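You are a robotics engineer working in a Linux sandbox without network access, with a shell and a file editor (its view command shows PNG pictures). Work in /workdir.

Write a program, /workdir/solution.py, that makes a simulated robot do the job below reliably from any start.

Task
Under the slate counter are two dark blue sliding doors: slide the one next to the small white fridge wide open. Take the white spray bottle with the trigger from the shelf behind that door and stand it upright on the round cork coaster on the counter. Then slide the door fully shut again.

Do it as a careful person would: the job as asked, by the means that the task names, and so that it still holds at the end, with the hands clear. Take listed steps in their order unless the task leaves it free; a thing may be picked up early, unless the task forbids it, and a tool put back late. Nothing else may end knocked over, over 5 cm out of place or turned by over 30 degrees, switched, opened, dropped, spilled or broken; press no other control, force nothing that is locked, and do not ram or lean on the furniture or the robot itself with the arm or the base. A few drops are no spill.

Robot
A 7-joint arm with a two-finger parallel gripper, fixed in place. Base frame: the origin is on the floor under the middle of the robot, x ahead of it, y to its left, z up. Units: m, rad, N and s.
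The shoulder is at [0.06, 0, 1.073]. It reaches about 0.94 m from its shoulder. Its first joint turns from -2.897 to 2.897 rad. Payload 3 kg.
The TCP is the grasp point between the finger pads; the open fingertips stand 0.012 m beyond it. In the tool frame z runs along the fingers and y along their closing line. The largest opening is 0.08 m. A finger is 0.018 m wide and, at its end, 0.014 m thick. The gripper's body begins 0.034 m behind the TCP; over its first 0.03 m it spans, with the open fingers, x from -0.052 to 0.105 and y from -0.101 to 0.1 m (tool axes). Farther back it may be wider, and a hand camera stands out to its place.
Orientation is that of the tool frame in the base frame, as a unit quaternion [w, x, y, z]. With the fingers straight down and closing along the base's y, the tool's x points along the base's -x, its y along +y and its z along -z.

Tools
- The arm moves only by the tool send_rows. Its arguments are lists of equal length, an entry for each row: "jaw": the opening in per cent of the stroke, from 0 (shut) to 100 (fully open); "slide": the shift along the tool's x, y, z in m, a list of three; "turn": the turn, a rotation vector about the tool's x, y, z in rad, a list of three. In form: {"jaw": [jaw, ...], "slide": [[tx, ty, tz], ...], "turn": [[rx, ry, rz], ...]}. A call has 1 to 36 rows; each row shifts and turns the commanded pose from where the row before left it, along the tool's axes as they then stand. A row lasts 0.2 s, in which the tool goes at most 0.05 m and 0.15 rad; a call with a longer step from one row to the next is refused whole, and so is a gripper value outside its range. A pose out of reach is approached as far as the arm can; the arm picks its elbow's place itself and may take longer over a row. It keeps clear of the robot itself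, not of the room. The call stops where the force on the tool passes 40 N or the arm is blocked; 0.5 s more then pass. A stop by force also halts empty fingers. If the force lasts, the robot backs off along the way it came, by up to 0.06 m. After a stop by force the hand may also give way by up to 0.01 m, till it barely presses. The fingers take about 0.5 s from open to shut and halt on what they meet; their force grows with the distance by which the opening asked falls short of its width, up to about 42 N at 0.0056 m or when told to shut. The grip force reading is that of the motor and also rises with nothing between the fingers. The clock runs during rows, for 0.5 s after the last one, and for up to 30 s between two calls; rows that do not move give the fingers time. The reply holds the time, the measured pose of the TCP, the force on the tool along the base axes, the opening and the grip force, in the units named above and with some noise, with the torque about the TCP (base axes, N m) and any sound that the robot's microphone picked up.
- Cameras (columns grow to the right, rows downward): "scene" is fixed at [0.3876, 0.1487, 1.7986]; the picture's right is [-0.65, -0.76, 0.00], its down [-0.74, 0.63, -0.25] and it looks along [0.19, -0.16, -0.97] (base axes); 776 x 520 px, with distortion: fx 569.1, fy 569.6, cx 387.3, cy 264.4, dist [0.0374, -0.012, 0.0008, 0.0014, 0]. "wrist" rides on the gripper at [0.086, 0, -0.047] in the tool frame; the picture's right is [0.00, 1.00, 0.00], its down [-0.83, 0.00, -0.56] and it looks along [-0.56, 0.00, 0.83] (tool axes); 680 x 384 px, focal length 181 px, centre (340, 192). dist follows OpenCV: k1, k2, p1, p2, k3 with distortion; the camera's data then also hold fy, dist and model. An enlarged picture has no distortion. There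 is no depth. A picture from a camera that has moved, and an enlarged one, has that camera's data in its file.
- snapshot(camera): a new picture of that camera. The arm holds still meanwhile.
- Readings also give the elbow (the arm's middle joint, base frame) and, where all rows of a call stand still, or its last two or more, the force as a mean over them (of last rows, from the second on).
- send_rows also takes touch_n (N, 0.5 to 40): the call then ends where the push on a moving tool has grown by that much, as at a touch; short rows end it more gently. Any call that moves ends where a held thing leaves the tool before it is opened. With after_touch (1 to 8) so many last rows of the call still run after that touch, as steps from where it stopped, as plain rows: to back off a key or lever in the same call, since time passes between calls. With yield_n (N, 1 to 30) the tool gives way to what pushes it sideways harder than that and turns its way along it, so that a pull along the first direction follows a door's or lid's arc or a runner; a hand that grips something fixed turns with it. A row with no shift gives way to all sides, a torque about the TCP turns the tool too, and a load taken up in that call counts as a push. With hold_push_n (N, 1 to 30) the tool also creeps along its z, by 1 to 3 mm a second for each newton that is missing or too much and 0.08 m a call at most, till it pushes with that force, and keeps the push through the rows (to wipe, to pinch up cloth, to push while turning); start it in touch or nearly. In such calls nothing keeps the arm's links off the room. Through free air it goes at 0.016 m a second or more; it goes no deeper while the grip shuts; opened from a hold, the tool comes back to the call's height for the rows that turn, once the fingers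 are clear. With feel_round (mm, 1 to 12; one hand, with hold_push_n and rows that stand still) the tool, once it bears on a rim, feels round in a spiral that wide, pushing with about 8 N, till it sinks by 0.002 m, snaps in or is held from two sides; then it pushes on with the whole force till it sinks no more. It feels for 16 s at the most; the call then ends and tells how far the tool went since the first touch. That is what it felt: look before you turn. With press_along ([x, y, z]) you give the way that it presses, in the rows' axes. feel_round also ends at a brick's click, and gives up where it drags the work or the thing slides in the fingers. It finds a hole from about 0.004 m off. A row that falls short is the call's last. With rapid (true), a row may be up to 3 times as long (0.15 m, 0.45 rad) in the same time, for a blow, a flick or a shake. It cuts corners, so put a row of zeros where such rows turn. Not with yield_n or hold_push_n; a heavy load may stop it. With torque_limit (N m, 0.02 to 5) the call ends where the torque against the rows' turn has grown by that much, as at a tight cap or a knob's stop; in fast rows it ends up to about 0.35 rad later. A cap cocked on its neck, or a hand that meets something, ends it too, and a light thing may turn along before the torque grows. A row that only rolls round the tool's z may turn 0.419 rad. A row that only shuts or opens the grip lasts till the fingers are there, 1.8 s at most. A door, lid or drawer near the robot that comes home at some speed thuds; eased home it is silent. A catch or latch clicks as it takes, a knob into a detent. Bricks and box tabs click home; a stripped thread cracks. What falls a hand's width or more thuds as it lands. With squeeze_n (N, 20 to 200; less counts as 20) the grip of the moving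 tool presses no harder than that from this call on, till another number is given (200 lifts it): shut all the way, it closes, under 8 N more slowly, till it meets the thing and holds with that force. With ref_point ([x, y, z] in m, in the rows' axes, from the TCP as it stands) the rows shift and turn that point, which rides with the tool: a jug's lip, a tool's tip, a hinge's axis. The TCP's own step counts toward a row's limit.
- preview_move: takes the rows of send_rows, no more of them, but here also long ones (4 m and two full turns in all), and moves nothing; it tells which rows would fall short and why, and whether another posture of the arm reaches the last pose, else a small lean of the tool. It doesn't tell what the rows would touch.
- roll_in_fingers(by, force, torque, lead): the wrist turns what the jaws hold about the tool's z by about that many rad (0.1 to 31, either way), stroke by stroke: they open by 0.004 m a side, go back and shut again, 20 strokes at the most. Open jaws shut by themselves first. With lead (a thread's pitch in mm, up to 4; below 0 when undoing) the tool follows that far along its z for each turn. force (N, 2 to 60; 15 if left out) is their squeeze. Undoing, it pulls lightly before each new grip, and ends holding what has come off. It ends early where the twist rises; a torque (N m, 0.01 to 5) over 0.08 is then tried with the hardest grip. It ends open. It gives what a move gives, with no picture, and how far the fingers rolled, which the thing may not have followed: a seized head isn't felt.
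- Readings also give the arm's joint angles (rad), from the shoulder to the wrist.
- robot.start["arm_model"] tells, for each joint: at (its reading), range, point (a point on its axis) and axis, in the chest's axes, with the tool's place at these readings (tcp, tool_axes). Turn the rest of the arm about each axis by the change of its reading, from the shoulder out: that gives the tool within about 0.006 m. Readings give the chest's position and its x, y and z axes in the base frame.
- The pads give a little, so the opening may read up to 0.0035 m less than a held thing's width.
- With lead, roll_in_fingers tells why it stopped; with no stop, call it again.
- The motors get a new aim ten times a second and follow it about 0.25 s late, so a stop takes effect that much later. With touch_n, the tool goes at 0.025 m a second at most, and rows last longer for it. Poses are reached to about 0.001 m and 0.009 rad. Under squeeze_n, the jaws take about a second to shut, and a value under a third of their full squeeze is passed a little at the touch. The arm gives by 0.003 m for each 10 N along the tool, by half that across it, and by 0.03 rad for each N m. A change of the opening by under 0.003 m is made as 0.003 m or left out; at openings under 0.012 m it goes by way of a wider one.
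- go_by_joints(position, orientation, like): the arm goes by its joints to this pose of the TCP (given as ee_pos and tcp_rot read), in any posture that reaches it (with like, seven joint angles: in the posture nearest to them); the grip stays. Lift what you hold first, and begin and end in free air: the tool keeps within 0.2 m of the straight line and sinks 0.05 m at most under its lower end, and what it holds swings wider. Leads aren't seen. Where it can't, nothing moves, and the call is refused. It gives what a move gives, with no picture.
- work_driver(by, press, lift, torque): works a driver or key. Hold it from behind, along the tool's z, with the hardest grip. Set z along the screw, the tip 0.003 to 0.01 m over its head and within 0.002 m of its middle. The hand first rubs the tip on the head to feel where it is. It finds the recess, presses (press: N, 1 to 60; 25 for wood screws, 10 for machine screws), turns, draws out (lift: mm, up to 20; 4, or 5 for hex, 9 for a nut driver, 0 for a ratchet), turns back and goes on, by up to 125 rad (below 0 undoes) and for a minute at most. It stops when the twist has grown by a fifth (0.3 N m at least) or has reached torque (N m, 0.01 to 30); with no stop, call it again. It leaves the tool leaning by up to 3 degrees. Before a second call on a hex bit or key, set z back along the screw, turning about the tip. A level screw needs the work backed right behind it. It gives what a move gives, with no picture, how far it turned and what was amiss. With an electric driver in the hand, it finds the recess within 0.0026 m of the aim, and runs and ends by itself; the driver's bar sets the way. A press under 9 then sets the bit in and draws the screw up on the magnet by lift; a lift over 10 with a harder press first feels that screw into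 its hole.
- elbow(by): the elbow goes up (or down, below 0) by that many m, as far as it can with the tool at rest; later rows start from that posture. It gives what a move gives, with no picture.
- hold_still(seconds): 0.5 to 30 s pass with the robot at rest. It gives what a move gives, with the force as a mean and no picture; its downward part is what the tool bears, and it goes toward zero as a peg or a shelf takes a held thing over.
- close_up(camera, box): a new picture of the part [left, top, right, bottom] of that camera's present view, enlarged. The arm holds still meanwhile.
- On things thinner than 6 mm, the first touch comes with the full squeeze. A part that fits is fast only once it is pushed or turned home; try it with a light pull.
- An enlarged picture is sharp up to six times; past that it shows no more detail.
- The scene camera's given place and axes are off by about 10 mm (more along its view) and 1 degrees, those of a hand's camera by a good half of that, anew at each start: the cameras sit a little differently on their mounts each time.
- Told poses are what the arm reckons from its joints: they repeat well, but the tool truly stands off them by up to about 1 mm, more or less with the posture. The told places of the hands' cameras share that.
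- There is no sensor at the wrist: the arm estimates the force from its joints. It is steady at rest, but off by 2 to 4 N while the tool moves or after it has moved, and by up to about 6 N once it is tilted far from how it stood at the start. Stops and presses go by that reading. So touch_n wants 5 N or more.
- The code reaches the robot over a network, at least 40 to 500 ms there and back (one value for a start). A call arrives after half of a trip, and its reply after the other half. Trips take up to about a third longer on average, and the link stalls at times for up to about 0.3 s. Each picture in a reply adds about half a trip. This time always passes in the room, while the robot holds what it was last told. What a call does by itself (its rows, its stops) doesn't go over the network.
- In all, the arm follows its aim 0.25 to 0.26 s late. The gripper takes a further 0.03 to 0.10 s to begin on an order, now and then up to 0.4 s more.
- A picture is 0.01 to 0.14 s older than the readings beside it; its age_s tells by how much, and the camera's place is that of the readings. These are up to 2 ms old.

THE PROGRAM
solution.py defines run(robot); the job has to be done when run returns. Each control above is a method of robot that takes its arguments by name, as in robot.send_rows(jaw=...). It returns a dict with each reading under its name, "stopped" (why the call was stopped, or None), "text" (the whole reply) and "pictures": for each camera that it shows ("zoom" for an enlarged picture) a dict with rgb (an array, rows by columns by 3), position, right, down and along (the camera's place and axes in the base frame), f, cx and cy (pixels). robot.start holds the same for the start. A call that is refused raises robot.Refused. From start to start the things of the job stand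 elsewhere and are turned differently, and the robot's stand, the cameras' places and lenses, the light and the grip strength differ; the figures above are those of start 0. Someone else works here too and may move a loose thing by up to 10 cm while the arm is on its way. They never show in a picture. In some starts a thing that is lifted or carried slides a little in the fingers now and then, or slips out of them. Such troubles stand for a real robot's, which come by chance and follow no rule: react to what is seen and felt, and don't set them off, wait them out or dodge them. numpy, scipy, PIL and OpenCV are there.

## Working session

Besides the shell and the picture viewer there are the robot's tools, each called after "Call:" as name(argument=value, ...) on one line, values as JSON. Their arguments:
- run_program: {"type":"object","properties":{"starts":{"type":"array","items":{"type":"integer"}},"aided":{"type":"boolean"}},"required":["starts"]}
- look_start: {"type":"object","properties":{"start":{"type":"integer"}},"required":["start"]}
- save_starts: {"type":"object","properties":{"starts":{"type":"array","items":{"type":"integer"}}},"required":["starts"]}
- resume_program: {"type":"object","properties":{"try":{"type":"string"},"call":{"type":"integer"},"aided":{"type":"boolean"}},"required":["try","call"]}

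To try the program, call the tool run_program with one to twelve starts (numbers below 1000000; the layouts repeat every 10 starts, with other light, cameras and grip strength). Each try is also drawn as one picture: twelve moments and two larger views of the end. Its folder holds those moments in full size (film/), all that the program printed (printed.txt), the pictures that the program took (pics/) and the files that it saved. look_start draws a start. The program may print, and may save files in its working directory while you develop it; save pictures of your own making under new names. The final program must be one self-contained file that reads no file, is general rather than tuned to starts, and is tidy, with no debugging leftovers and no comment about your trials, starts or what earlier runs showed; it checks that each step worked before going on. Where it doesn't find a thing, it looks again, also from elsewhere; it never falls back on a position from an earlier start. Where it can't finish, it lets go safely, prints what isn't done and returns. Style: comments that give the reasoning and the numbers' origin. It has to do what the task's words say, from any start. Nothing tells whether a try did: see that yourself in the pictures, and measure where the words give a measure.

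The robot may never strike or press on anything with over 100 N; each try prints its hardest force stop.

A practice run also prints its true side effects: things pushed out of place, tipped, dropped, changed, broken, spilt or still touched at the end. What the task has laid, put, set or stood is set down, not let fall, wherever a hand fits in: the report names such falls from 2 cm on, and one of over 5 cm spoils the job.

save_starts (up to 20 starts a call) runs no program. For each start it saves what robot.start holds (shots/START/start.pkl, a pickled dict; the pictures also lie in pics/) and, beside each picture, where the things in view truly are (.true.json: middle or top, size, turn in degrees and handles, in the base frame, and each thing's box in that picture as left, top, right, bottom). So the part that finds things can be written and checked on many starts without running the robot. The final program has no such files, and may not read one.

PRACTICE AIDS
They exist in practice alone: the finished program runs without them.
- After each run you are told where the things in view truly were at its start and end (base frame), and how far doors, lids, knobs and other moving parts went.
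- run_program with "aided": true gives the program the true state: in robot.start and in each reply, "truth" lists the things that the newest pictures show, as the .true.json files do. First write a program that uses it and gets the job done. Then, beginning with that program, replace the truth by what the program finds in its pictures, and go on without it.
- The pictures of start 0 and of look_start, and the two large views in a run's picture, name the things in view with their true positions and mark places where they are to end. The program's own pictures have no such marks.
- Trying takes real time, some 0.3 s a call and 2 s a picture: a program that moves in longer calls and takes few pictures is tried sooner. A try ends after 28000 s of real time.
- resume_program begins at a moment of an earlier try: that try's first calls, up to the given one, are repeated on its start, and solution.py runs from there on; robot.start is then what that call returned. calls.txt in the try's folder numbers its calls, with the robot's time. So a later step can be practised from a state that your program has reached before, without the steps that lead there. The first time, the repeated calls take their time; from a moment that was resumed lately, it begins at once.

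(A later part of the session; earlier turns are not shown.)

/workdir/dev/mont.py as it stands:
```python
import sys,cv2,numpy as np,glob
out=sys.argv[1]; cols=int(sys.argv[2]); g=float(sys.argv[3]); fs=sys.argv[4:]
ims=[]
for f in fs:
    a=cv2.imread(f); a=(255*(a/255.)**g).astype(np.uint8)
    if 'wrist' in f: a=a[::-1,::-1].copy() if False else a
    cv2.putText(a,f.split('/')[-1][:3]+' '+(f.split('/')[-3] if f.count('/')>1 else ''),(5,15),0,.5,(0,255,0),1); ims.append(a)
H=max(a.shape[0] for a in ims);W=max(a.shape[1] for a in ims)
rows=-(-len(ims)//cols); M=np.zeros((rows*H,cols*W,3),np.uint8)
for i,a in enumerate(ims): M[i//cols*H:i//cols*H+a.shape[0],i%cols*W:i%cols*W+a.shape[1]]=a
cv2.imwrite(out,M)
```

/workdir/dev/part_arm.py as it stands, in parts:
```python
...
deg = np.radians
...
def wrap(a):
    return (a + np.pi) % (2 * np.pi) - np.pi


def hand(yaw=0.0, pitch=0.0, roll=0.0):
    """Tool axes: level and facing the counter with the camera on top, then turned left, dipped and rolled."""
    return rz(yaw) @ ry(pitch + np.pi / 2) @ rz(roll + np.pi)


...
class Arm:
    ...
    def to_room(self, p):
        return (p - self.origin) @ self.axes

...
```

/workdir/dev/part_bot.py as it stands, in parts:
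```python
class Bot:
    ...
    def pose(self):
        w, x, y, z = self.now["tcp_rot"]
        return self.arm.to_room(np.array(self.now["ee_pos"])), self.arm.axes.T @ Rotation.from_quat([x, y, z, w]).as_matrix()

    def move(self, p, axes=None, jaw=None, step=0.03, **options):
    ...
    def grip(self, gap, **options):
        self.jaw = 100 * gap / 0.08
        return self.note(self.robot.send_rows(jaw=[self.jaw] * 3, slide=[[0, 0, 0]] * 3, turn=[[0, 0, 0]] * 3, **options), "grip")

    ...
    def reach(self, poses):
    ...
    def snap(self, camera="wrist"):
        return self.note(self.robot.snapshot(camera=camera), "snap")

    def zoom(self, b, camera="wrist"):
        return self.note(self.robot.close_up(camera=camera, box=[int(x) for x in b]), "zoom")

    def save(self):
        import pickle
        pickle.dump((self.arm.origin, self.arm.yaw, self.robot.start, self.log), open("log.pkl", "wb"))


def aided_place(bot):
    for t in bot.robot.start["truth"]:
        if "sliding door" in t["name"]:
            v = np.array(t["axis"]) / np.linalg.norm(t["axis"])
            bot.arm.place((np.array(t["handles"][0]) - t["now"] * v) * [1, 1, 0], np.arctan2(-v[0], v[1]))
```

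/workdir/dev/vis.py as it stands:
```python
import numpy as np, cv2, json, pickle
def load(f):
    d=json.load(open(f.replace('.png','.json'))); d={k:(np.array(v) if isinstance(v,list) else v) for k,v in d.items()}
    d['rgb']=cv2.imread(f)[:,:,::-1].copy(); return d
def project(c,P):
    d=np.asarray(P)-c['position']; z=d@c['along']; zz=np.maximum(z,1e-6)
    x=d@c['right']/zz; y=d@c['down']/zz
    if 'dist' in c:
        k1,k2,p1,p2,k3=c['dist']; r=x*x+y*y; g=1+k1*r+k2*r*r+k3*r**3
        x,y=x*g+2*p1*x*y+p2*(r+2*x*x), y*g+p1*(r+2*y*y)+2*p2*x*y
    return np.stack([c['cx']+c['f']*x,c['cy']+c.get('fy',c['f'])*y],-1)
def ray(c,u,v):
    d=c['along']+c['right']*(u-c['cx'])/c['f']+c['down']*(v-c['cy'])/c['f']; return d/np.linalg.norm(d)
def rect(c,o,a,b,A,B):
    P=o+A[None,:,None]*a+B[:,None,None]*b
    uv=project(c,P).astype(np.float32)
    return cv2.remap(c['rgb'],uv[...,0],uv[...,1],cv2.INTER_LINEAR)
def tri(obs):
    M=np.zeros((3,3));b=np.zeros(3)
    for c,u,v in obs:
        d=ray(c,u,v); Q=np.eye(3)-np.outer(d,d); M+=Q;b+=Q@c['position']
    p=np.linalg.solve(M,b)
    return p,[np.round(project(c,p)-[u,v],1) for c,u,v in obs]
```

Call:
run_program(starts=[0], aided=true)

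```text
start 0: the program ran to its end; ended at 43 s after 34 calls; force stops 0; side effects: none; picture: runs/005_start0/film.png
truly, at the start (base frame, m): shelf cupboard sliding door middle [0.658, 0.07, 0.441], slid to 0.0 (shut 0.0, open 0.54); cork coaster middle [0.733, 0.03, 0.913], turned 102.0 degrees
truly, at the end (base frame, m): shelf cupboard sliding door middle [0.658, 0.61, 0.441], slid to 0.54 (shut 0.0, open 0.54); desengordurante bottle middle [0.836, -0.099, 0.575], turned -90.0 degrees; cork coaster middle [0.733, 0.03, 0.913], turned 102.0 degrees; sponge middle [0.816, 0.06, 0.456]; sponge middle [0.816, 0.18, 0.456]; desengordurante bottle trigger middle [0.836, -0.063, 0.665], turned to -0.0 degrees (shut 0.0, open 20.0); sponge middle [0.816, 0.3, 0.456]
truly, parts that move: shelf cupboard sliding door slides from 0 (shut) to 540 (open) mm: 0 at the start, 0 to 540 on the way, 540 at the end; small fridge door turns from 0 (shut) to 112 (open) degrees: 0 at the start, 0 to 0 on the way, 0 at the end; sink cupboard sliding door slides from 0 (shut) to 540 (open) mm: 0 at the start, 0 to 0 on the way, 0 at the end; desengordurante bottle trigger turns from 0 (shut) to 20 (open) degrees: -0 at the start, -0 to -0 on the way, -0 at the end
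re': [0.658, 0.61, 0.441], 'handles': [[0.638, 0.322, 0.56]], 'moves': 'slides', 'axis': [0.0, 1.0, 0.0], 'now': 0.54, 'shut_open': [0.0, 0.54]}, {'name': 'desengordurante bottle', 'centre': [0.836, -0.099, 0.575], 'size': [0.111, 0.058, 0.27], 'yaw': -90.0, 'tilt': 0, 'foot_top_z': [0.44, 0.71]}, {'name': 'cork coaster', 'centre': [0.733, 0.03, 0.913], 'size': [0.094, 0.094, 0.006], 'yaw': 102.0, 'tilt': 0, 'foot_top_z': [0.91, 0.916]}, {'name': 'desengordurante bottle trigger', 'centre': [0.836, -0.063, 0.665], 'handles': [[0.836, -0.056, 0.66]], 'moves': 'turns', 'axis': [-1.0, 0.0, 0.0], 'pivot': [0.836, -0.067, 0.688], 'now': -0.0, 'shut_open': [0.0, 20.0]}, {'name': 'sponge', 'centre': [0.816, 0.06, 0.456], 'corners': [[0.771, 0.03, 0.443], [0.861, 0.03, 0.443], [0.861, 0.09, 0.443], [0.771, 0.09, 0.469]], 'top_z': 0.472}, {'name': 'sponge', 'centre': [0.816, 0.18, 0.456], 'corners': [[0.771, 0.15, 0.443], [0.861, 0.15, 0.443], [0.861, 0.21, 0.443], [0.771, 0.21, 0.469]], 'top_z': 0.472}]
reach 1 1.2253751599277112 [ 0.56  1.5  -0.2   2.   -2.59  1.78  0.35]
path 2
joints 42.5 [-0.0994  0.2489  0.5498] F [-1.6 -4.6  2.9] gap 0.0801 q [0.553, 1.501, -0.195, 1.998, -2.602, 1.777, 0.351] clear 0.123  
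    off [-0.01 -0.    0.    0.   -0.01  0.   -0.  ]
[{'name': 'shelf cupboard sliding door', 'centre': [0.658, 0.61, 0.441], 'handles': [[0.638, 0.322, 0.56]], 'moves': 'slides', 'axis': [0.0, 1.0, 0.0], 'now': 0.54, 'shut_open': [0.0, 0.54]}, {'name': 'desengordurante bottle', 'centre': [0.836, -0.099, 0.575], 'size': [0.111, 0.058, 0.27], 'yaw': -90.0, 'tilt': 0, 'foot_top_z': [0.44, 0.71]}, {'name': 'cork coaster', 'centre': [0.733, 0.03, 0.913], 'size': [0.094, 0.094, 0.006], 'yaw': 102.0, 'tilt': 0, 'foot_top_z': [0.91, 0.916]}, {'name': 'sponge', 'centre': [0.816, 0.06, 0.456], 'corners': [[0.771, 0.03, 0.443], [0.861, 0.03, 0.443], [0.861, 0.09, 0.443], [0.771, 0.09, 0.469]], 'top_z': 0.472}, {'name': 'sponge', 'centre': [0.816, 0.18, 0.456], 'corners': [[0.771, 0.15, 0.443], [0.861, 0.15, 0.443], [0.861, 0.21, 0.443], [0.771, 0.21, 0.469]], 'top_z': 0.472}, {'name': 'desengordurante bottle trigger', 'centre': [0.836, -0.063, 0.665], 'handles': [[0.836, -0.056, 0.66]], 'moves': 'turns', 'axis': [-1.0, 0.0, 0.0], 'pivot': [0.836, -0.067, 0.688], 'now': -0.0, 'shut_open': [0.0, 20.0]}, {'name': 'sponge', 'centre': [0.816, 0.3, 0.456], 'corners': [[0.771, 0.27, 0.443], [0.861, 0.27, 0.443], [0.861, 0.33, 0.443], [0.771, 0.33, 0.469]], 'top_z': 0.472}]
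```

```bash
cd /workdir; grep -v "^\[{" runs/005_start0/printed.txt | cut -c1-220; P=runs/005_start0/pics; python3 dev/mont.py dev/m.png 2 0.6 $(ls $P/*_wrist.png | tail -n +2)
```

```text
grip 1.4 [-0.2775  0.5444  1.2397] F [0.  0.  0.2] gap 0.0238 q [0.763, -0.36, 0.052, 2.018, 0.019, 1.485, 0.808] clear 0.126  
reach 21 21.04130569293371 [ 0.49  1.66 -0.63  2.04 -2.75  1.72  0.79]
path 5
joints 3.3 [-0.1751  0.4157  0.9788] F [-3.  -1.6  1.5] gap 0.0238 q [0.665, 0.178, 0.044, 2.135, -0.586, 1.518, 0.478] clear 0.164  
    off [ 0.03  0.   -0.02 -0.    0.01 -0.   -0.  ]
joints 5.1 [-0.1808  0.2683  0.7806] F [-2.  -3.8  1.8] gap 0.0238 q [0.529, 0.717, 0.075, 2.253, -1.199, 1.55, 0.143] clear 0.137  
    off [ 0.01  0.   -0.01 -0.    0.01 -0.   -0.01]
joints 7.1 [-0.1151  0.2337  0.6607] F [-4.  -5.7  1.7] gap 0.0238 q [0.431, 1.115, 0.019, 2.196, -2.059, 1.679, 0.106] clear 0.110  
    off [ 0.03  0.   -0.03 -0.    0.02 -0.02  0.01]
joints 8.2 [-0.1064  0.1743  0.6292] F [-5.6 -5.5  1.8] gap 0.0238 q [0.426, 1.251, -0.117, 2.157, -2.248, 1.696, 0.255] clear 0.113  
    off [ 0.01  0.   -0.01 -0.    0.01 -0.01  0.01]
joints 9.9 [-9.010e-02  1.000e-04  6.002e-01] F [-2.5 -5.3 -0.1] gap 0.0238 q [0.503, 1.676, -0.634, 2.037, -2.74, 1.716, 0.808] clear 0.135  
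    off [ 0.02  0.01 -0.01  0.    0.01 -0.01  0.02]
move 11.3 [-3.96e-02  3.00e-04  6.00e-01] F [-3.  -6.1  0.1] gap 0.0238 q [0.485, 1.67, -0.674, 1.913, -2.768, 1.595, 0.791] clear 0.109  
move 13.7 [-5.2e-03 -3.0e-04  6.0e-01] F [-2.2 -5.6  2.6] gap 0.0238 q [0.463, 1.674, -0.7, 1.819, -2.789, 1.515, 0.778] clear 0.076  
move 15.2 [-3.500e-03 -4.000e-04  5.993e-01] F [-2.  -3.3  0.5] gap 0.0234 q [0.461, 1.676, -0.7, 1.81, -2.787, 1.508, 0.777] clear 0.074 stopped in row 3: the force on the tool changed by as much as was asked; the comma
move 16.3 [-7.800e-03 -2.000e-04  5.996e-01] F [-1.9 -4.2  1.2] gap 0.0238 q [0.466, 1.676, -0.698, 1.824, -2.787, 1.52, 0.78] clear 0.078  
grip 17.8 [-7.900e-03 -1.000e-04  5.996e-01] F [-1.  -1.5  1.5] gap 0.0119 q [0.466, 1.676, -0.698, 1.824, -2.787, 1.522, 0.78] clear 0.078  
move 19.2 [-0.0079  0.0467  0.5995] F [  1.9 -10.3   1.9] gap 0.0119 q [0.541, 1.62, -0.649, 1.88, -2.747, 1.499, 0.735] clear 0.080  
move 22.7 [-0.0081  0.2476  0.5995] F [  3.  -11.4  -1.2] gap 0.0119 q [0.777, 1.417, -0.461, 1.944, -2.557, 1.368, 0.483] clear 0.079  
move 26.1 [-0.0082  0.4496  0.5996] F [  7.6 -11.7   0.2] gap 0.0119 q [0.895, 1.342, -0.291, 1.749, -2.334, 1.236, 0.15] clear 0.079  
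move 27.8 [-0.0081  0.5197  0.5996] F [  6.9 -11.1  -2.8] gap 0.0119 q [0.918, 1.36, -0.237, 1.62, -2.258, 1.199, 0.021] clear 0.080  
move 29.8 [-0.0084  0.5398  0.5997] F [-3.7 -6.3  2.2] gap 0.0119 q [0.923, 1.372, -0.223, 1.574, -2.236, 1.189, -0.019] clear 0.079 stopped in row 7: the force on the tool changed by as much as was asked; the commanded 
grip 31.5 [-0.0084  0.5398  0.5997] F [-3.5 -5.7  1.8] gap 0.022 q [0.923, 1.372, -0.223, 1.574, -2.236, 1.189, -0.019] clear 0.079  
move 32.9 [-0.0989  0.5406  0.6002] F [-2.3 -2.8 -0.3] gap 0.022 q [1.04, 1.293, -0.162, 1.805, -2.152, 1.326, 0.047] clear 0.133  
grip 34.8 [-0.0985  0.5403  0.6   ] F [-2.3 -2.7  0.2] gap 0.0801 q [1.038, 1.295, -0.162, 1.803, -2.15, 1.326, 0.045] clear 0.133  
reach 1 1.4397773584050146 [ 1.01  1.29 -0.26  2.07 -2.24  1.5   0.31]
path 2
joints 36.3 [-0.1     0.3996  0.6202] F [-0.9 -4.1  1.8] gap 0.0801 q [1.014, 1.288, -0.264, 2.068, -2.244, 1.491, 0.312] clear 0.119  
    off [ 0.01 -0.   -0.01  0.    0.   -0.01 -0.  ]
reach 1 1.3054203189613394 [ 0.96  1.42 -0.4   2.18 -2.34  1.57  0.59]
path 2
joints 38.5 [-0.0996  0.2501  0.6201] F [-3.1 -4.7  1.8] gap 0.0801 q [0.96, 1.424, -0.405, 2.18, -2.337, 1.571, 0.595] clear 0.119  
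    off [ 0.  0. -0. -0.  0.  0.  0.]
reach 1 1.2191189413887118 [ 0.6   1.51 -0.48  2.18 -2.63  1.79  0.67]
path 2
joints 40.2 [-0.0991  0.1     0.6201] F [-1.1 -4.1  2.2] gap 0.0801 q [0.609, 1.515, -0.483, 2.176, -2.621, 1.785, 0.679] clear 0.120  
    off [ 0.01  0.01 -0.01 -0.    0.01 -0.01  0.01]
reach 1 1.2253751599277112 [ 0.56  1.5  -0.2   2.   -2.59  1.78  0.35]
path 2
joints 42.5 [-0.0994  0.2489  0.5498] F [-1.6 -4.6  2.9] gap 0.0801 q [0.553, 1.501, -0.195, 1.998, -2.602, 1.777, 0.351] clear 0.123  
    off [-0.01 -0.    0.    0.   -0.01  0.   -0.  ]
```

View /workdir/dev/m.png

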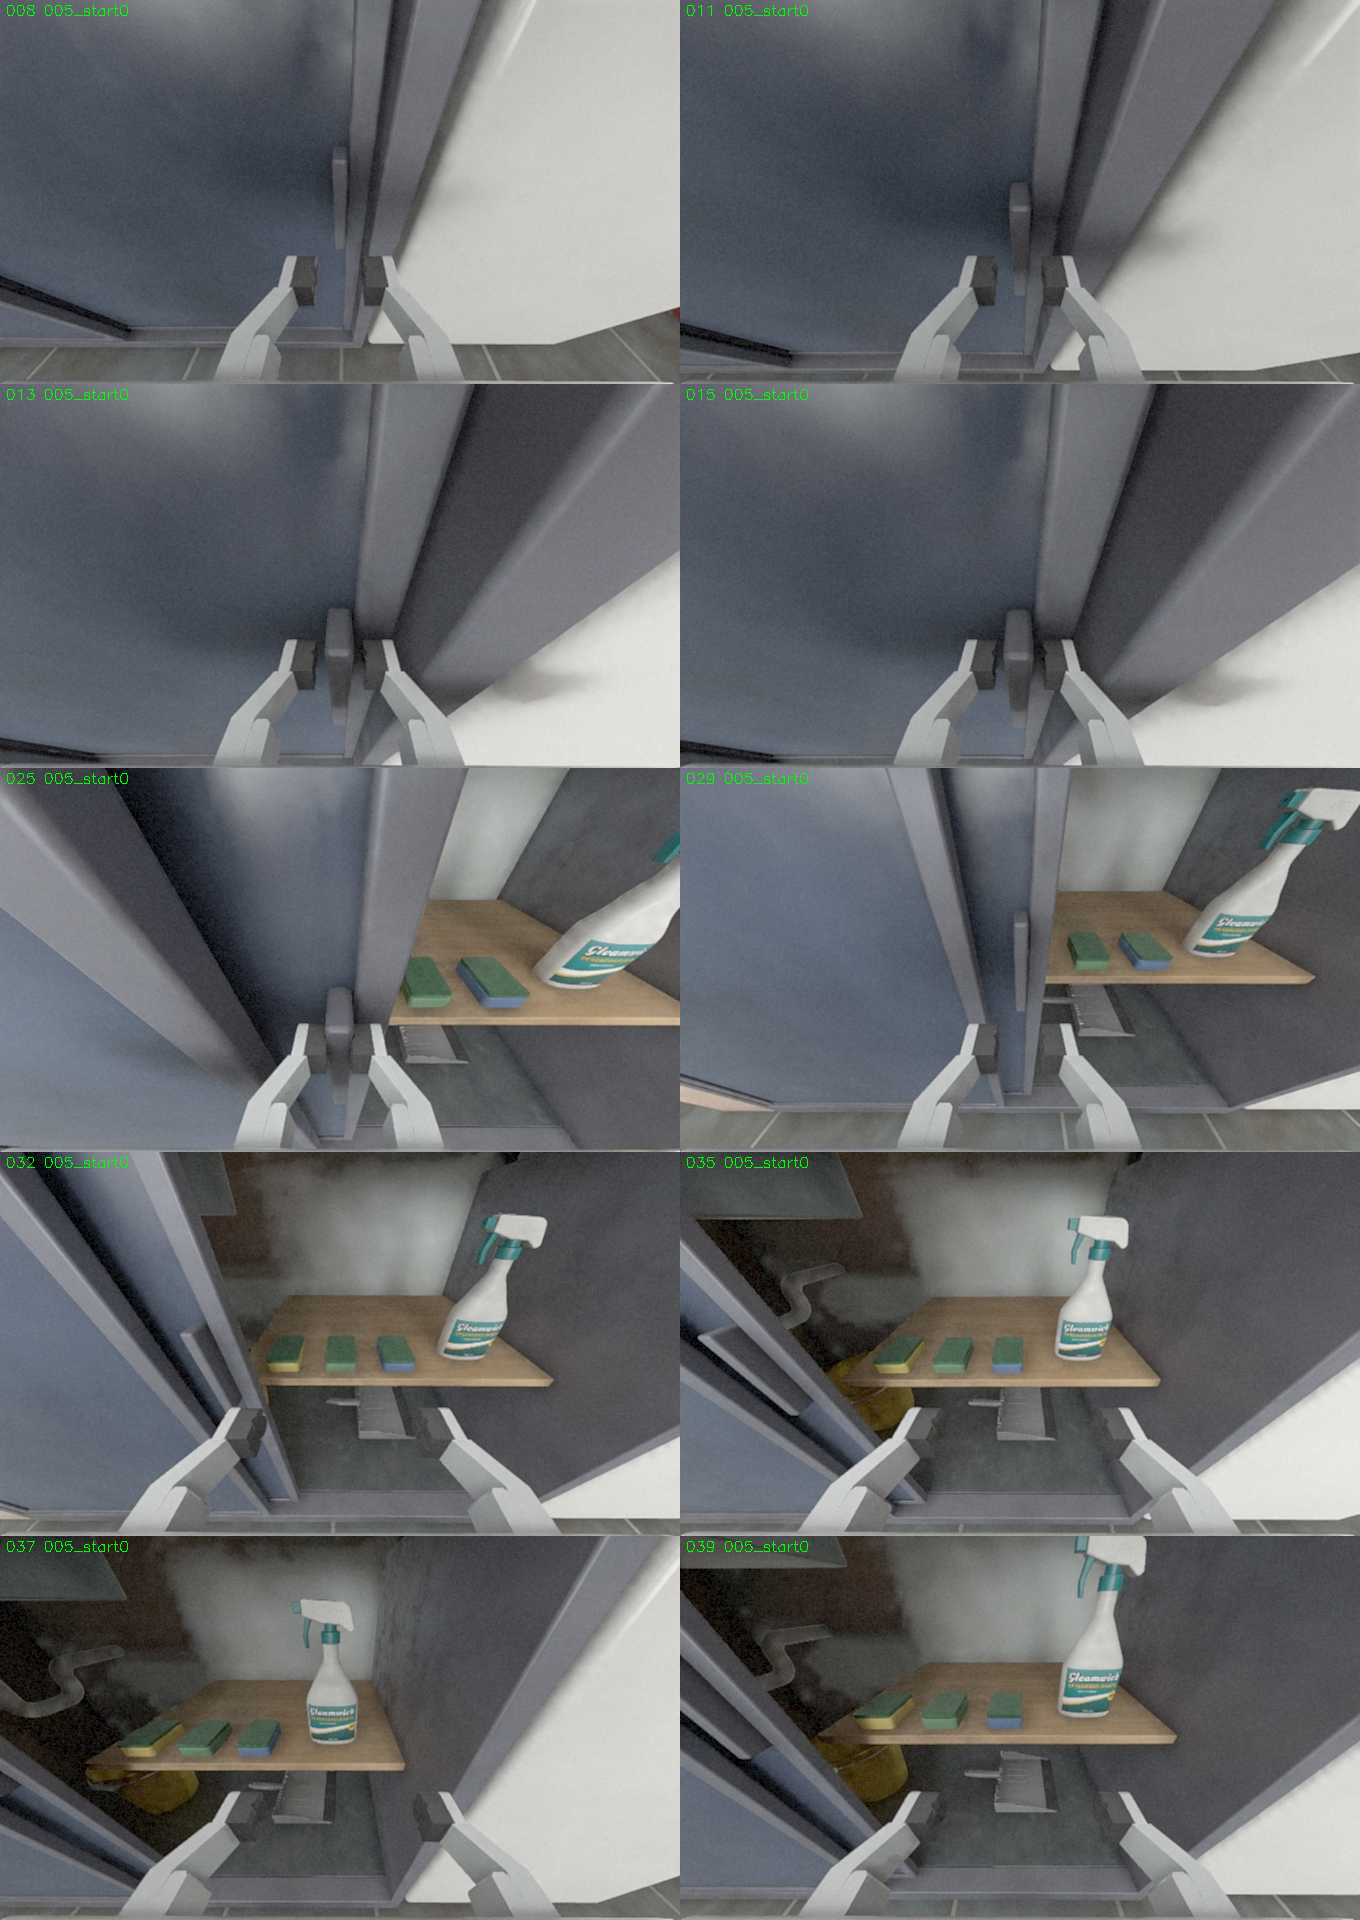

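```bash
cd /workdir/dev; python3 -c "
from vis import *
P='../runs/005_start0/pics/'
o=[]
for f in ['037_wrist','039_wrist','032_wrist']:
    c=load(P+f+'.png'); c['cx']-=.5;c['cy']-=.5; A=np.arange(0.09,-0.09,-0.0004); B=np.arange(0.30,-0.03,-0.0004)
    im=rect(c,np.array([0.836,-0.099,0.44]),np.array([0,1,0]),np.array([0,0,1]),A,B)
    im=(255*(im/255.)**.6).astype(np.uint8)
    for t in range(-80,90,20): x=int((90-t)*2.5); cv2.line(im,(x,0),(x,10),(255,255,0)); cv2.putText(im,str(t),(x-8,22),0,.4,(255,255,0))
    for t in range(0,300,20): y=int((300-t)*2.5); cv2.line(im,(0,y),(10,y),(255,255,0)); cv2.putText(im,str(t),(12,y+4),0,.4,(255,255,0))
    o.append(im)
cv2.imwrite('m.png',np.hstack(o)[:,:,::-1])
"
```

```text
(no output)
```

View /workdir/dev/m.png

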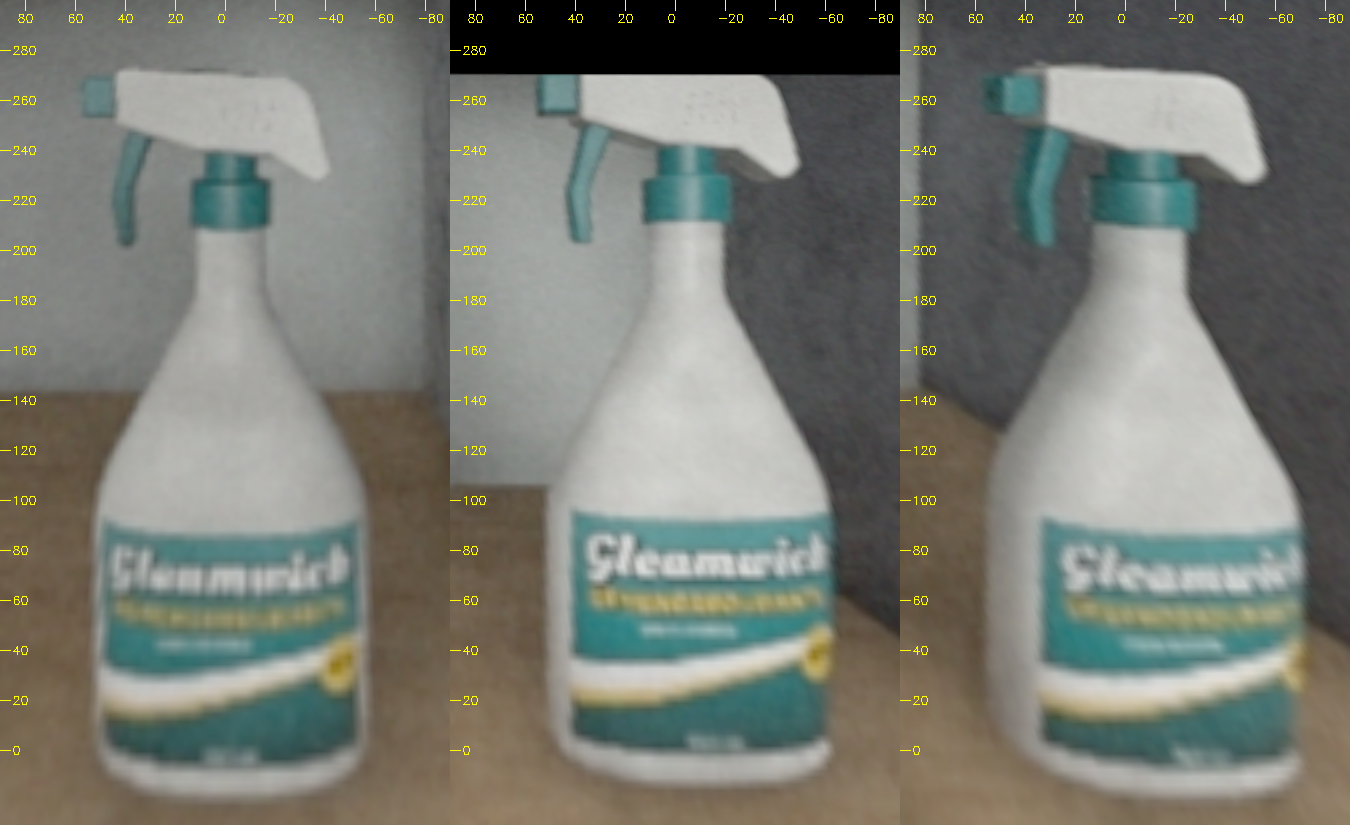

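```bash
cd /workdir/dev; cat > t2.py <<'EOF'


def thing(b, r, name):
    for t in r["truth"]:
        if t["name"] == name:
            return b.arm.to_room(np.array(t["centre"])), wrap(deg(t["yaw"] + 90) - b.arm.yaw), t["tilt"], t["size"]


def run(robot):
    b = Bot(robot); aided_place(b)
    out = []
    try:
        R = hand(0, deg(5))
        P = lambda u, v, z=0.6: np.array([u, v, z])
        b.reach([(P(0.0, 0.25, 1.15), hand(0, deg(70), np.pi))])
        b.snap(); b.snap("scene")
        b.reach([(P(-0.17, 0.25, 0.65), hand(0, deg(0)))])
        b.snap(); b.zoom([200, 210, 480, 368])
        b.grip(0.024)
        b.reach([(P(-0.09, 0), R), (P(-0.05, 0), R)] + [(P(-0.005, v), R) for v in np.linspace(0, 0.54, 19)])
        b.snap()
        b.move(P(-0.02, 0), R)
        b.move(P(-0.008, 0), R, touch_n=6)
        b.grip(0)
        for v in (0.05, 0.25, 0.45, 0.52):
            b.move(P(-0.008, v), R, step=0.015)
        b.move(P(-0.008, 0.56), R, touch_n=10, step=0.005)
        out.append(b.pose()[0])
        b.grip(0.022)
        b.move(b.pose()[0] - [0.09, 0, 0], R)
        b.snap()
        b.grip(0.08)
        for v, z in ((0.25, 0.63), (0.12, 0.63)):
            b.reach([(P(-0.08, v, z), hand(0, deg(0)))])
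            r = b.snap()
            out.append(thing(b, r, "desengordurante bottle"))
        out.append([(t["name"], np.round(b.arm.to_room(np.array(t["centre"])), 3).tolist()) for t in r["truth"]])
    finally:
        b.save()
        print(" " * 1500)
        print(out)
EOF
cat part_arm.py part_bot.py t2.py > ../solution.py
```

```text
(no output)
```

Call:
run_program(starts=[1,2,3,4,5,6,7,8,9], aided=true)

```text
start 1: the program ran to its end; ended at 56 s after 39 calls; force stops 0; side effects: none; picture: runs/006_start1/film.png
truly, at the start (base frame, m): shelf cupboard sliding door middle [0.487, 0.303, 0.441], slid to 0.0 (shut 0.0, open 0.54); cork coaster middle [0.623, 0.392, 0.913], turned 115.0 degrees; lid middle [0.495, 0.665, 1.143], turned -65.0 degrees
truly, at the end (base frame, m): shelf cupboard sliding door middle [0.11, 0.68, 0.441], slid to 0.5325 (shut 0.0, open 0.54); desengordurante bottle middle [0.756, 0.333, 0.575], turned -45.0 degrees; cork coaster middle [0.623, 0.392, 0.913], turned 115.0 degrees; desengordurante bottle trigger middle [0.73, 0.359, 0.665], turned to -0.0 degrees (shut 0.0, open 20.0); sponge middle [0.629, 0.431, 0.456]; sponge middle [0.544, 0.516, 0.456]
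truly, parts that move: shelf cupboard sliding door slides from 0 (shut) to 540 (open) mm: 0 at the start, 0 to 540 on the way, 532.5 at the end; small fridge door turns from 0 (shut) to 112 (open) degrees: 0 at the start, 0 to 0 on the way, 0 at the end; sink cupboard sliding door slides from 0 (shut) to 540 (open) mm: 0 at the start, 0 to 0 on the way, -0 at the end; desengordurante bottle trigger turns from 0 (shut) to 20 (open) degrees: -0 at the start, -0 to -0 on the way, -0 at the end
 [-0.138, 1.197, 0.04, 2.183, 2.227, 1.689, -0.251] clear 0.156  
    off [-0.02  0.    0.01 -0.01 -0.02 -0.01 -0.01]
joints 54.5 [-0.0845  0.1129  0.6331] F [ 0.2 -0.5 -0.9] gap 0.0799 q [-0.161, 1.192, 0.012, 2.115, 2.197, 1.655, -0.162] clear 0.157  
    off [-0.04  0.    0.03 -0.   -0.03 -0.03 -0.02]
joints 55.5 [-0.08    0.1202  0.6294] F [-0.4 -1.3 -0.9] gap 0.0799 q [-0.145, 1.204, 0.016, 2.112, 2.215, 1.665, -0.152] clear 0.152  
    off [-0.05  0.    0.03 -0.   -0.03 -0.03 -0.02]
                                                                                                                                                                                                                                                                                                                                                                                                                                                                                                                                                                                                                                                                                                                                                                                                                                                                                                                                                                                                                                                                                                                                                                                                                                                                                                                                                                                                                                                                 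                                                                                           
[array([-0.00813173,  0.53959318,  0.6       ]), (array([0.23193102, 0.11879394, 0.575     ]), np.float64(0.0), 0, [0.111, 0.058, 0.27]), (array([0.23193102, 0.11879394, 0.575     ]), np.float64(0.0), 0, [0.111, 0.058, 0.27]), [('shelf cupboard sliding door', [0.021, 0.821, 0.441]), ('desengordurante bottle', [0.232, 0.119, 0.575]), ('cork coaster', [0.18, 0.255, 0.913]), ('desengordurante bottle trigger', [0.232, 0.156, 0.665]), ('sponge', [0.211, 0.278, 0.456]), ('sponge', [0.211, 0.398, 0.456])]]

start 2: the program ran to its end; ended at 44 s after 34 calls; force stops 0; side effects: none; picture: runs/006_start2/film.png
truly, at the start (base frame, m): shelf cupboard sliding door middle [0.657, -0.133, 0.441], slid to 0.0 (shut 0.0, open 0.54); cork coaster middle [0.767, -0.264, 0.913], turned -152.0 degrees
truly, at the end (base frame, m): shelf cupboard sliding door middle [1.035, 0.245, 0.441], slid to 0.5353 (shut 0.0, open 0.54); desengordurante bottle middle [0.686, -0.375, 0.575], turned -135.0 degrees; cork coaster middle [0.767, -0.264, 0.913], turned -152.0 degrees; desengordurante bottle trigger middle [0.711, -0.349, 0.665], turned to -0.0 degrees (shut 0.0, open 20.0); sponge middle [0.785, -0.247, 0.456]; sponge middle [0.87, -0.163, 0.456]
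truly, parts that move: shelf cupboard sliding door slides from 0 (shut) to 540 (open) mm: 0 at the start, 0 to 535.3 on the way, 535.3 at the end; small fridge door turns from 0 (shut) to 112 (open) degrees: 0 at the start, 0 to 0 on the way, 0 at the end; sink cupboard sliding door slides from 0 (shut) to 540 (open) mm: 0 at the start, 0 to 0 on the way, 0 at the end; desengordurante bottle trigger turns from 0 (shut) to 20 (open) degrees: -0 at the start, -0 to -0 on the way, -0 at the end
 0.2064  0.6256] F [-1.8  0.4 -3. ] gap 0.08 q [0.621, 1.307, -0.347, 2.086, -1.911, 1.316, 0.326] clear 0.139  
    off [-0.    0.    0.01 -0.    0.    0.01  0.  ]
joints 42.3 [-0.0853  0.1326  0.6276] F [-0.3  1.6 -3.1] gap 0.08 q [0.628, 1.358, -0.387, 2.194, -1.955, 1.328, 0.483] clear 0.098  
    off [ 0.    0.    0.   -0.    0.01  0.   -0.  ]
joints 43.3 [-0.0801  0.1204  0.6298] F [ 0.1  0.8 -3.1] gap 0.08 q [0.62, 1.365, -0.4, 2.206, -1.972, 1.326, 0.506] clear 0.095  
    off [-0.   -0.    0.    0.   -0.01 -0.   -0.01]
                                                                                                                                                                                                                                                                                                                                                                                                                                                                                                                                                                                                                                                                                                                                                                                                                                                                                                                                                                                                                                                                                                                                                                                                                                                                                                                                                                                                                        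                                                                                                                                    
[array([-0.00749533,  0.53527983,  0.6003    ]), (array([0.21283914, 0.13788582, 0.575     ]), np.float64(0.0), 0, [0.111, 0.058, 0.27]), (array([0.21283914, 0.13788582, 0.575     ]), np.float64(0.0), 0, [0.111, 0.058, 0.27]), [('shelf cupboard sliding door', [0.021, 0.823, 0.441]), ('desengordurante bottle', [0.213, 0.138, 0.575]), ('desengordurante bottle trigger', [0.212, 0.174, 0.665]), ('sponge', [0.192, 0.298, 0.456]), ('sponge', [0.193, 0.418, 0.456])]]

start 3: the program ran to its end; ended at 51 s after 38 calls; force stops 0; side effects: none; picture: runs/006_start3/film.png
truly, at the start (base frame, m): shelf cupboard sliding door middle [0.708, -0.08, 0.441], slid to 0.0 (shut 0.0, open 0.54); cork coaster middle [0.85, -0.11, 0.913], turned -2.0 degrees
truly, at the end (base frame, m): shelf cupboard sliding door middle [0.709, 0.46, 0.441], slid to 0.54 (shut 0.0, open 0.54); desengordurante bottle middle [0.9, -0.236, 0.575], turned -90.0 degrees; cork coaster middle [0.85, -0.11, 0.913], turned -2.0 degrees; desengordurante bottle trigger middle [0.9, -0.199, 0.665], turned to -0.0 degrees (shut 0.0, open 20.0); sponge middle [0.88, -0.075, 0.456]; sponge middle [0.88, 0.045, 0.456]
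truly, parts that move: shelf cupboard sliding door slides from 0 (shut) to 540 (open) mm: 0 at the start, 0 to 540 on the way, 540 at the end; small fridge door turns from 0 (shut) to 112 (open) degrees: 0 at the start, 0 to 0 on the way, 0 at the end; sink cupboard sliding door slides from 0 (shut) to 540 (open) mm: 0 at the start, 0 to 0 on the way, 0 at the end; desengordurante bottle trigger turns from 0 (shut) to 20 (open) degrees: -0 at the start, -0 to -0 on the way, -0 at the end
24  0.6339] F [ 3.7  0.  -2.6] gap 0.0798 q [-0.932, 1.26, 0.279, 1.916, 2.307, 1.381, -0.248] clear 0.156  
    off [-0.01  0.    0.   -0.   -0.01 -0.01 -0.  ]
joints 50.3 [-0.0851  0.1112  0.6336] F [ 2.8 -0.6 -1.8] gap 0.0798 q [-0.935, 1.262, 0.237, 1.852, 2.281, 1.37, -0.152] clear 0.156  
    off [-0.01  0.01  0.01 -0.   -0.01 -0.   -0.  ]
joints 51.1 [-0.0803  0.1196  0.6303] F [ 3.5 -0.4 -2.4] gap 0.0798 q [-0.934, 1.279, 0.253, 1.843, 2.293, 1.372, -0.14] clear 0.152  
    off [-0.02  0.01  0.02 -0.   -0.02 -0.01 -0.01]
                                                                                                                                                                                                                                                                                                                                                                                                                                                                                                                                                                                                                                                                                                                                                                                                                                                                                                                                                                                                                                                                                                                                                                                                                                                                                                                                                                                                                           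                                                                                                                                 
[array([-0.0083,  0.5397,  0.6002]), (array([0.212, 0.132, 0.575]), np.float64(0.0), 0, [0.111, 0.058, 0.27]), (array([0.212, 0.132, 0.575]), np.float64(0.0), 0, [0.111, 0.058, 0.27]), [('shelf cupboard sliding door', [0.021, 0.828, 0.441]), ('desengordurante bottle', [0.212, 0.132, 0.575]), ('cork coaster', [0.162, 0.258, 0.913]), ('desengordurante bottle trigger', [0.212, 0.169, 0.665]), ('sponge', [0.192, 0.293, 0.456]), ('sponge', [0.192, 0.413, 0.456])]]

start 4: the program crashed; ended at 8 s after 8 calls; force stops 0; side effects: none; picture: runs/006_start4/film.png
truly, at the start (base frame, m): shelf cupboard sliding door middle [0.658, 0.07, 0.441], slid to 0.0 (shut 0.0, open 0.54); cork coaster middle [0.774, 0.034, 0.913], turned 170.0 degrees
truly, at the end (base frame, m): shelf cupboard sliding door middle [0.658, 0.07, 0.441], slid to 0.0 (shut 0.0, open 0.54); cork coaster middle [0.774, 0.034, 0.913], turned 170.0 degrees
truly, parts that move: shelf cupboard sliding door slides from 0 (shut) to 540 (open) mm: 0 at the start, 0 to 0 on the way, 0 at the end
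                                                                                                                                                                                                                                                                                                                                                                                                                                                                                                                                                                                                                                                                                                                                                                                                                                                                                                                                                                                                                                                                                                                                                                                                                                                                                                                                                                                                                                                                                                                                      
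[]
Traceback (most recent call last):
  File "solution.py", line 290, in run
    b.reach([(P(-0.17, 0.25, 0.65), hand(0, deg(0)))])
    ~~~~~~~^^^^^^^^^^^^^^^^^^^^^^^^^^^^^^^^^^^^^^^^^^^
  File "solution.py", line 256, in reach
    self.follow(path)
    ~~~~~~~~~~~^^^^^^
  File "solution.py", line 245, in follow
    self.note(self.robot.go_by_joints(position=self.arm.to_base(p).tolist(), orientation=[w, x, y, z], like=q.tolist()), "joints")
              ~~~~~~~~~~~~~~~~~~~~~~~^^^^^^^^^^^^^^^^^^^^^^^^^^^^^^^^^^^^^^^^^^^^^^^^^^^^^^^^^^^^^^^^^^^^^^^^^^^^^^^^^^
Refused: it found no way there; nothing moved

start 5: the program ran to its end; ended at 58 s after 40 calls; force stops 0; side effects: none; picture: runs/006_start5/film.png
truly, at the start (base frame, m): shelf cupboard sliding door middle [0.708, 0.02, 0.441], slid to 0.0 (shut 0.0, open 0.54); cork coaster middle [0.777, 0.018, 0.913], turned 123.0 degrees
truly, at the end (base frame, m): shelf cupboard sliding door middle [0.709, 0.555, 0.441], slid to 0.5352 (shut 0.0, open 0.54); desengordurante bottle middle [0.883, -0.15, 0.575], turned -90.0 degrees; cork coaster middle [0.777, 0.018, 0.913], turned 123.0 degrees; desengordurante bottle trigger middle [0.883, -0.113, 0.665], turned to -0.0 degrees (shut 0.0, open 20.0); sponge middle [0.863, 0.01, 0.456]; sponge middle [0.863, 0.13, 0.456]
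truly, parts that move: shelf cupboard sliding door slides from 0 (shut) to 540 (open) mm: 0 at the start, 0 to 535.2 on the way, 535.2 at the end; small fridge door turns from 0 (shut) to 112 (open) degrees: 0 at the start, 0 to 0 on the way, 0 at the end; sink cupboard sliding door slides from 0 (shut) to 540 (open) mm: 0 at the start, 0 to 0 on the way, 0 at the end; desengordurante bottle trigger turns from 0 (shut) to 20 (open) degrees: -0 at the start, -0 to -0 on the way, -0 at the end
  0.6216] F [-0.7  1.2 -0.8] gap 0.0798 q [-0.775, 1.319, 0.349, 2.039, 2.412, 1.47, -0.379] clear 0.157  
    off [-0.    0.    0.   -0.   -0.01 -0.01 -0.  ]
joints 56.7 [-0.0884  0.1841  0.6221] F [-3.2  1.4 -1.4] gap 0.0798 q [-0.794, 1.304, 0.323, 2.021, 2.384, 1.457, -0.337] clear 0.158  
    off [-0.01  0.    0.   -0.   -0.01 -0.   -0.  ]
joints 57.8 [-0.0807  0.1198  0.63  ] F [ 1.6  1.  -1.7] gap 0.0798 q [-0.855, 1.281, 0.311, 1.984, 2.414, 1.447, -0.293] clear 0.152  
    off [-0.01  0.    0.01 -0.   -0.01 -0.01 -0.01]
                                                                                                                                                                                                                                                                                                                                                                                                                                                                                                                                                                                                                                                                                                                                                                                                                                                                                                                                                                                                                                                                                                                                                                                                                                                                                                                                                                                                                       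                                                                                                                                     
[array([-0.0079,  0.535 ,  0.6006]), (array([0.195, 0.118, 0.575]), np.float64(0.0), 0, [0.111, 0.058, 0.27]), (array([0.195, 0.118, 0.575]), np.float64(0.0), 0, [0.111, 0.058, 0.27]), [('shelf cupboard sliding door', [0.021, 0.823, 0.441]), ('desengordurante bottle', [0.195, 0.118, 0.575]), ('cork coaster', [0.089, 0.286, 0.913]), ('desengordurante bottle trigger', [0.195, 0.155, 0.665]), ('sponge', [0.175, 0.278, 0.456]), ('sponge', [0.175, 0.398, 0.456])]]

start 6: the program crashed; ended at 5 s after 4 calls; force stops 0; side effects: none; picture: runs/006_start6/film.png
truly, at the start (base frame, m): shelf cupboard sliding door middle [0.381, 0.551, 0.441], slid to 0.0 (shut 0.0, open 0.54); cork coaster middle [0.472, 0.641, 0.913], turned 113.0 degrees
truly, at the end (base frame, m): shelf cupboard sliding door middle [0.381, 0.551, 0.441], slid to 0.0 (shut 0.0, open 0.54); cork coaster middle [0.472, 0.641, 0.913], turned 113.0 degrees; lid middle [0.389, 0.912, 1.143], turned -65.0 degrees; salt crock lid middle [0.594, 0.834, 1.025], turned -135.0 degrees; small basket middle [0.714, 0.714, 0.985], turned -135.0 degrees; dish soap bottle middle [0.389, 0.912, 1.029], turned -65.0 degrees; salt crock middle [0.594, 0.835, 0.945], turned -135.0 degrees
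truly, parts that move: shelf cupboard sliding door slides from 0 (shut) to 540 (open) mm: 0 at the start, 0 to 0 on the way, 0 at the end
0.269] clear 0.140  
    off [-0.14 -0.    0.14  0.    0.01 -0.   -0.  ]
                                                                                                                                                                                                                                                                                                                                                                                                                                                                                                                                                                                                                                                                                                                                                                                                                                                                                                                                                                                                                                                                                                                                                                                                                                                                                                                                                                                                                                                                                                                                                            
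[]
Traceback (most recent call last):
  File "solution.py", line 290, in run
    b.reach([(P(-0.17, 0.25, 0.65), hand(0, deg(0)))])
    ~~~~~~~^^^^^^^^^^^^^^^^^^^^^^^^^^^^^^^^^^^^^^^^^^^
  File "solution.py", line 252, in reach
    i = np.argmax(merit)
ValueError: attempt to get argmax of an empty sequence

start 7: the program ran to its end; ended at 44 s after 35 calls; force stops 0; side effects: none; picture: runs/006_start7/film.png
truly, at the start (base frame, m): shelf cupboard sliding door middle [0.659, 0.07, 0.441], slid to 0.0 (shut 0.0, open 0.54); cork coaster middle [0.81, 0.033, 0.913], turned 4.0 degrees
truly, at the end (base frame, m): shelf cupboard sliding door middle [0.659, 0.61, 0.441], slid to 0.54 (shut 0.0, open 0.54); desengordurante bottle middle [0.83, -0.1, 0.575], turned -90.0 degrees; cork coaster middle [0.81, 0.033, 0.913], turned 4.0 degrees; desengordurante bottle trigger middle [0.83, -0.063, 0.665], turned to -0.0 degrees (shut 0.0, open 20.0); sponge middle [0.81, 0.06, 0.456]; sponge middle [0.81, 0.18, 0.456]
truly, parts that move: shelf cupboard sliding door slides from 0 (shut) to 540 (open) mm: 0 at the start, 0 to 540 on the way, 540 at the end; small fridge door turns from 0 (shut) to 112 (open) degrees: 0 at the start, 0 to 0 on the way, 0 at the end; sink cupboard sliding door slides from 0 (shut) to 540 (open) mm: 0 at the start, 0 to 0 on the way, 0 at the end; desengordurante bottle trigger turns from 0 (shut) to 20 (open) degrees: -0 at the start, -0 to -0 on the way, -0 at the end
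0.0902  0.1808  0.6235] F [-2.   0.9  0.6] gap 0.0799 q [0.735, 1.398, -0.398, 2.187, -2.464, 1.641, 0.564] clear 0.128  
    off [ 0.01  0.   -0.01  0.    0.01 -0.    0.01]
joints 43.2 [-0.0856  0.1216  0.6268] F [-2.5  1.1 -1.4] gap 0.0799 q [0.649, 1.461, -0.473, 2.178, -2.585, 1.71, 0.644] clear 0.133  
    off [ 0.   -0.   -0.    0.    0.   -0.01 -0.  ]
joints 44.0 [-0.08    0.1208  0.6303] F [-3.1 -0.7 -1.5] gap 0.0799 q [0.667, 1.477, -0.499, 2.173, -2.601, 1.716, 0.675] clear 0.139  
    off [ 0. -0. -0.  0.  0. -0.  0.]
                                                                                                                                                                                                                                                                                                                                                                                                                                                                                                                                                                                                                                                                                                                                                                                                                                                                                                                                                                                                                                                                                                                                                                                                                                                                                                                                                                                                                                                                                                                                                            
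[array([-0.0089,  0.5401,  0.6003]), (array([0.192, 0.118, 0.575]), np.float64(0.0), 0, [0.111, 0.058, 0.27]), (array([0.192, 0.118, 0.575]), np.float64(0.0), 0, [0.111, 0.058, 0.27]), [('shelf cupboard sliding door', [0.021, 0.828, 0.441]), ('desengordurante bottle', [0.192, 0.118, 0.575]), ('cork coaster', [0.172, 0.251, 0.913]), ('desengordurante bottle trigger', [0.192, 0.155, 0.665]), ('sponge', [0.172, 0.278, 0.456]), ('sponge', [0.172, 0.398, 0.456])]]

start 8: the program crashed; ended at 2 s after 3 calls; force stops 0; side effects: none; picture: runs/006_start8/film.png
truly, at the start (base frame, m): shelf cupboard sliding door middle [0.416, 0.444, 0.441], slid to 0.0 (shut 0.0, open 0.54); cork coaster middle [0.557, 0.539, 0.913], turned 98.0 degrees
truly, at the end (base frame, m): shelf cupboard sliding door middle [0.416, 0.444, 0.441], slid to 0.0 (shut 0.0, open 0.54); cork coaster middle [0.557, 0.539, 0.913], turned 98.0 degrees; lid middle [0.424, 0.806, 1.143], turned -65.0 degrees; salt crock lid middle [0.629, 0.728, 1.025], turned -135.0 degrees; small basket middle [0.75, 0.608, 0.985], turned -135.0 degrees; dish soap bottle middle [0.424, 0.806, 1.029], turned -65.0 degrees; salt crock middle [0.629, 0.728, 0.945], turned -135.0 degrees
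truly, parts that move: shelf cupboard sliding door slides from 0 (shut) to 540 (open) mm: 0 at the start, 0 to 0 on the way, 0 at the end
0.073] clear 0.138  
    off [-0.02 -0.    0.02  0.    0.   -0.    0.  ]
                                                                                                                                                                                                                                                                                                                                                                                                                                                                                                                                                                                                                                                                                                                                                                                                                                                                                                                                                                                                                                                                                                                                                                                                                                                                                                                                                                                                                                                                                                                                                            
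[]
Traceback (most recent call last):
  File "solution.py", line 290, in run
    b.reach([(P(-0.17, 0.25, 0.65), hand(0, deg(0)))])
    ~~~~~~~^^^^^^^^^^^^^^^^^^^^^^^^^^^^^^^^^^^^^^^^^^^
  File "solution.py", line 252, in reach
    i = np.argmax(merit)
ValueError: attempt to get argmax of an empty sequence

start 9: the program ran to its end; ended at 65 s after 41 calls; force stops 0; side effects: none; picture: runs/006_start9/film.png
truly, at the start (base frame, m): shelf cupboard sliding door middle [0.658, 0.02, 0.441], slid to 0.0 (shut 0.0, open 0.54); cork coaster middle [0.829, -0.01, 0.913], turned -53.0 degrees; lid middle [0.92, 0.27, 1.143], turned -110.0 degrees
truly, at the end (base frame, m): shelf cupboard sliding door middle [0.659, 0.56, 0.441], slid to 0.54 (shut 0.0, open 0.54); desengordurante bottle middle [0.85, -0.163, 0.575], turned -90.0 degrees; cork coaster middle [0.829, -0.01, 0.913], turned -53.0 degrees; desengordurante bottle trigger middle [0.85, -0.126, 0.665], turned to -0.0 degrees (shut 0.0, open 20.0); sponge middle [0.83, -0.003, 0.456]; sponge middle [0.83, 0.117, 0.456]
truly, parts that move: shelf cupboard sliding door slides from 0 (shut) to 540 (open) mm: 0 at the start, 0 to 540 on the way, 540 at the end; small fridge door turns from 0 (shut) to 112 (open) degrees: 0 at the start, 0 to 0 on the way, 0 at the end; sink cupboard sliding door slides from 0 (shut) to 540 (open) mm: 0 at the start, 0 to 0 on the way, 0 at the end; desengordurante bottle trigger turns from 0 (shut) to 20 (open) degrees: -0 at the start, -0 to -0 on the way, -0 at the end
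  0.1886  0.6279] F [-1.3 -0.7  3.2] gap 0.08 q [-0.744, 1.272, 0.25, 2.171, 2.48, 1.658, -0.363] clear 0.134  
    off [-0.03  0.01  0.02 -0.   -0.02 -0.02 -0.01]
joints 63.0 [-0.0844  0.1391  0.6287] F [-2.3 -0.4  3.4] gap 0.08 q [-0.778, 1.244, 0.199, 2.133, 2.429, 1.623, -0.288] clear 0.134  
    off [-0.04  0.01  0.02 -0.   -0.03 -0.02 -0.02]
joints 64.2 [-0.08    0.1198  0.6302] F [-2.9 -1.7  2.5] gap 0.08 q [-0.789, 1.232, 0.188, 2.11, 2.428, 1.602, -0.267] clear 0.140  
    off [-0.03  0.    0.02 -0.   -0.02 -0.02 -0.02]
                                                                                                                                                                                                                                                                                                                                                                                                                                                                                                                                                                                                                                                                                                                                                                                                                                                                                                                                                                                                                                                                                                                                                                                                                                                                                                                                                                                                                                                                                                                                                            
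[array([-0.0081,  0.5395,  0.6003]), (array([0.212, 0.105, 0.575]), np.float64(0.0), 0, [0.111, 0.058, 0.27]), (array([0.212, 0.105, 0.575]), np.float64(0.0), 0, [0.111, 0.058, 0.27]), [('shelf cupboard sliding door', [0.021, 0.828, 0.441]), ('desengordurante bottle', [0.212, 0.105, 0.575]), ('cork coaster', [0.191, 0.258, 0.913]), ('desengordurante bottle trigger', [0.212, 0.142, 0.665]), ('sponge', [0.192, 0.265, 0.456]), ('sponge', [0.192, 0.385, 0.456])]]
```

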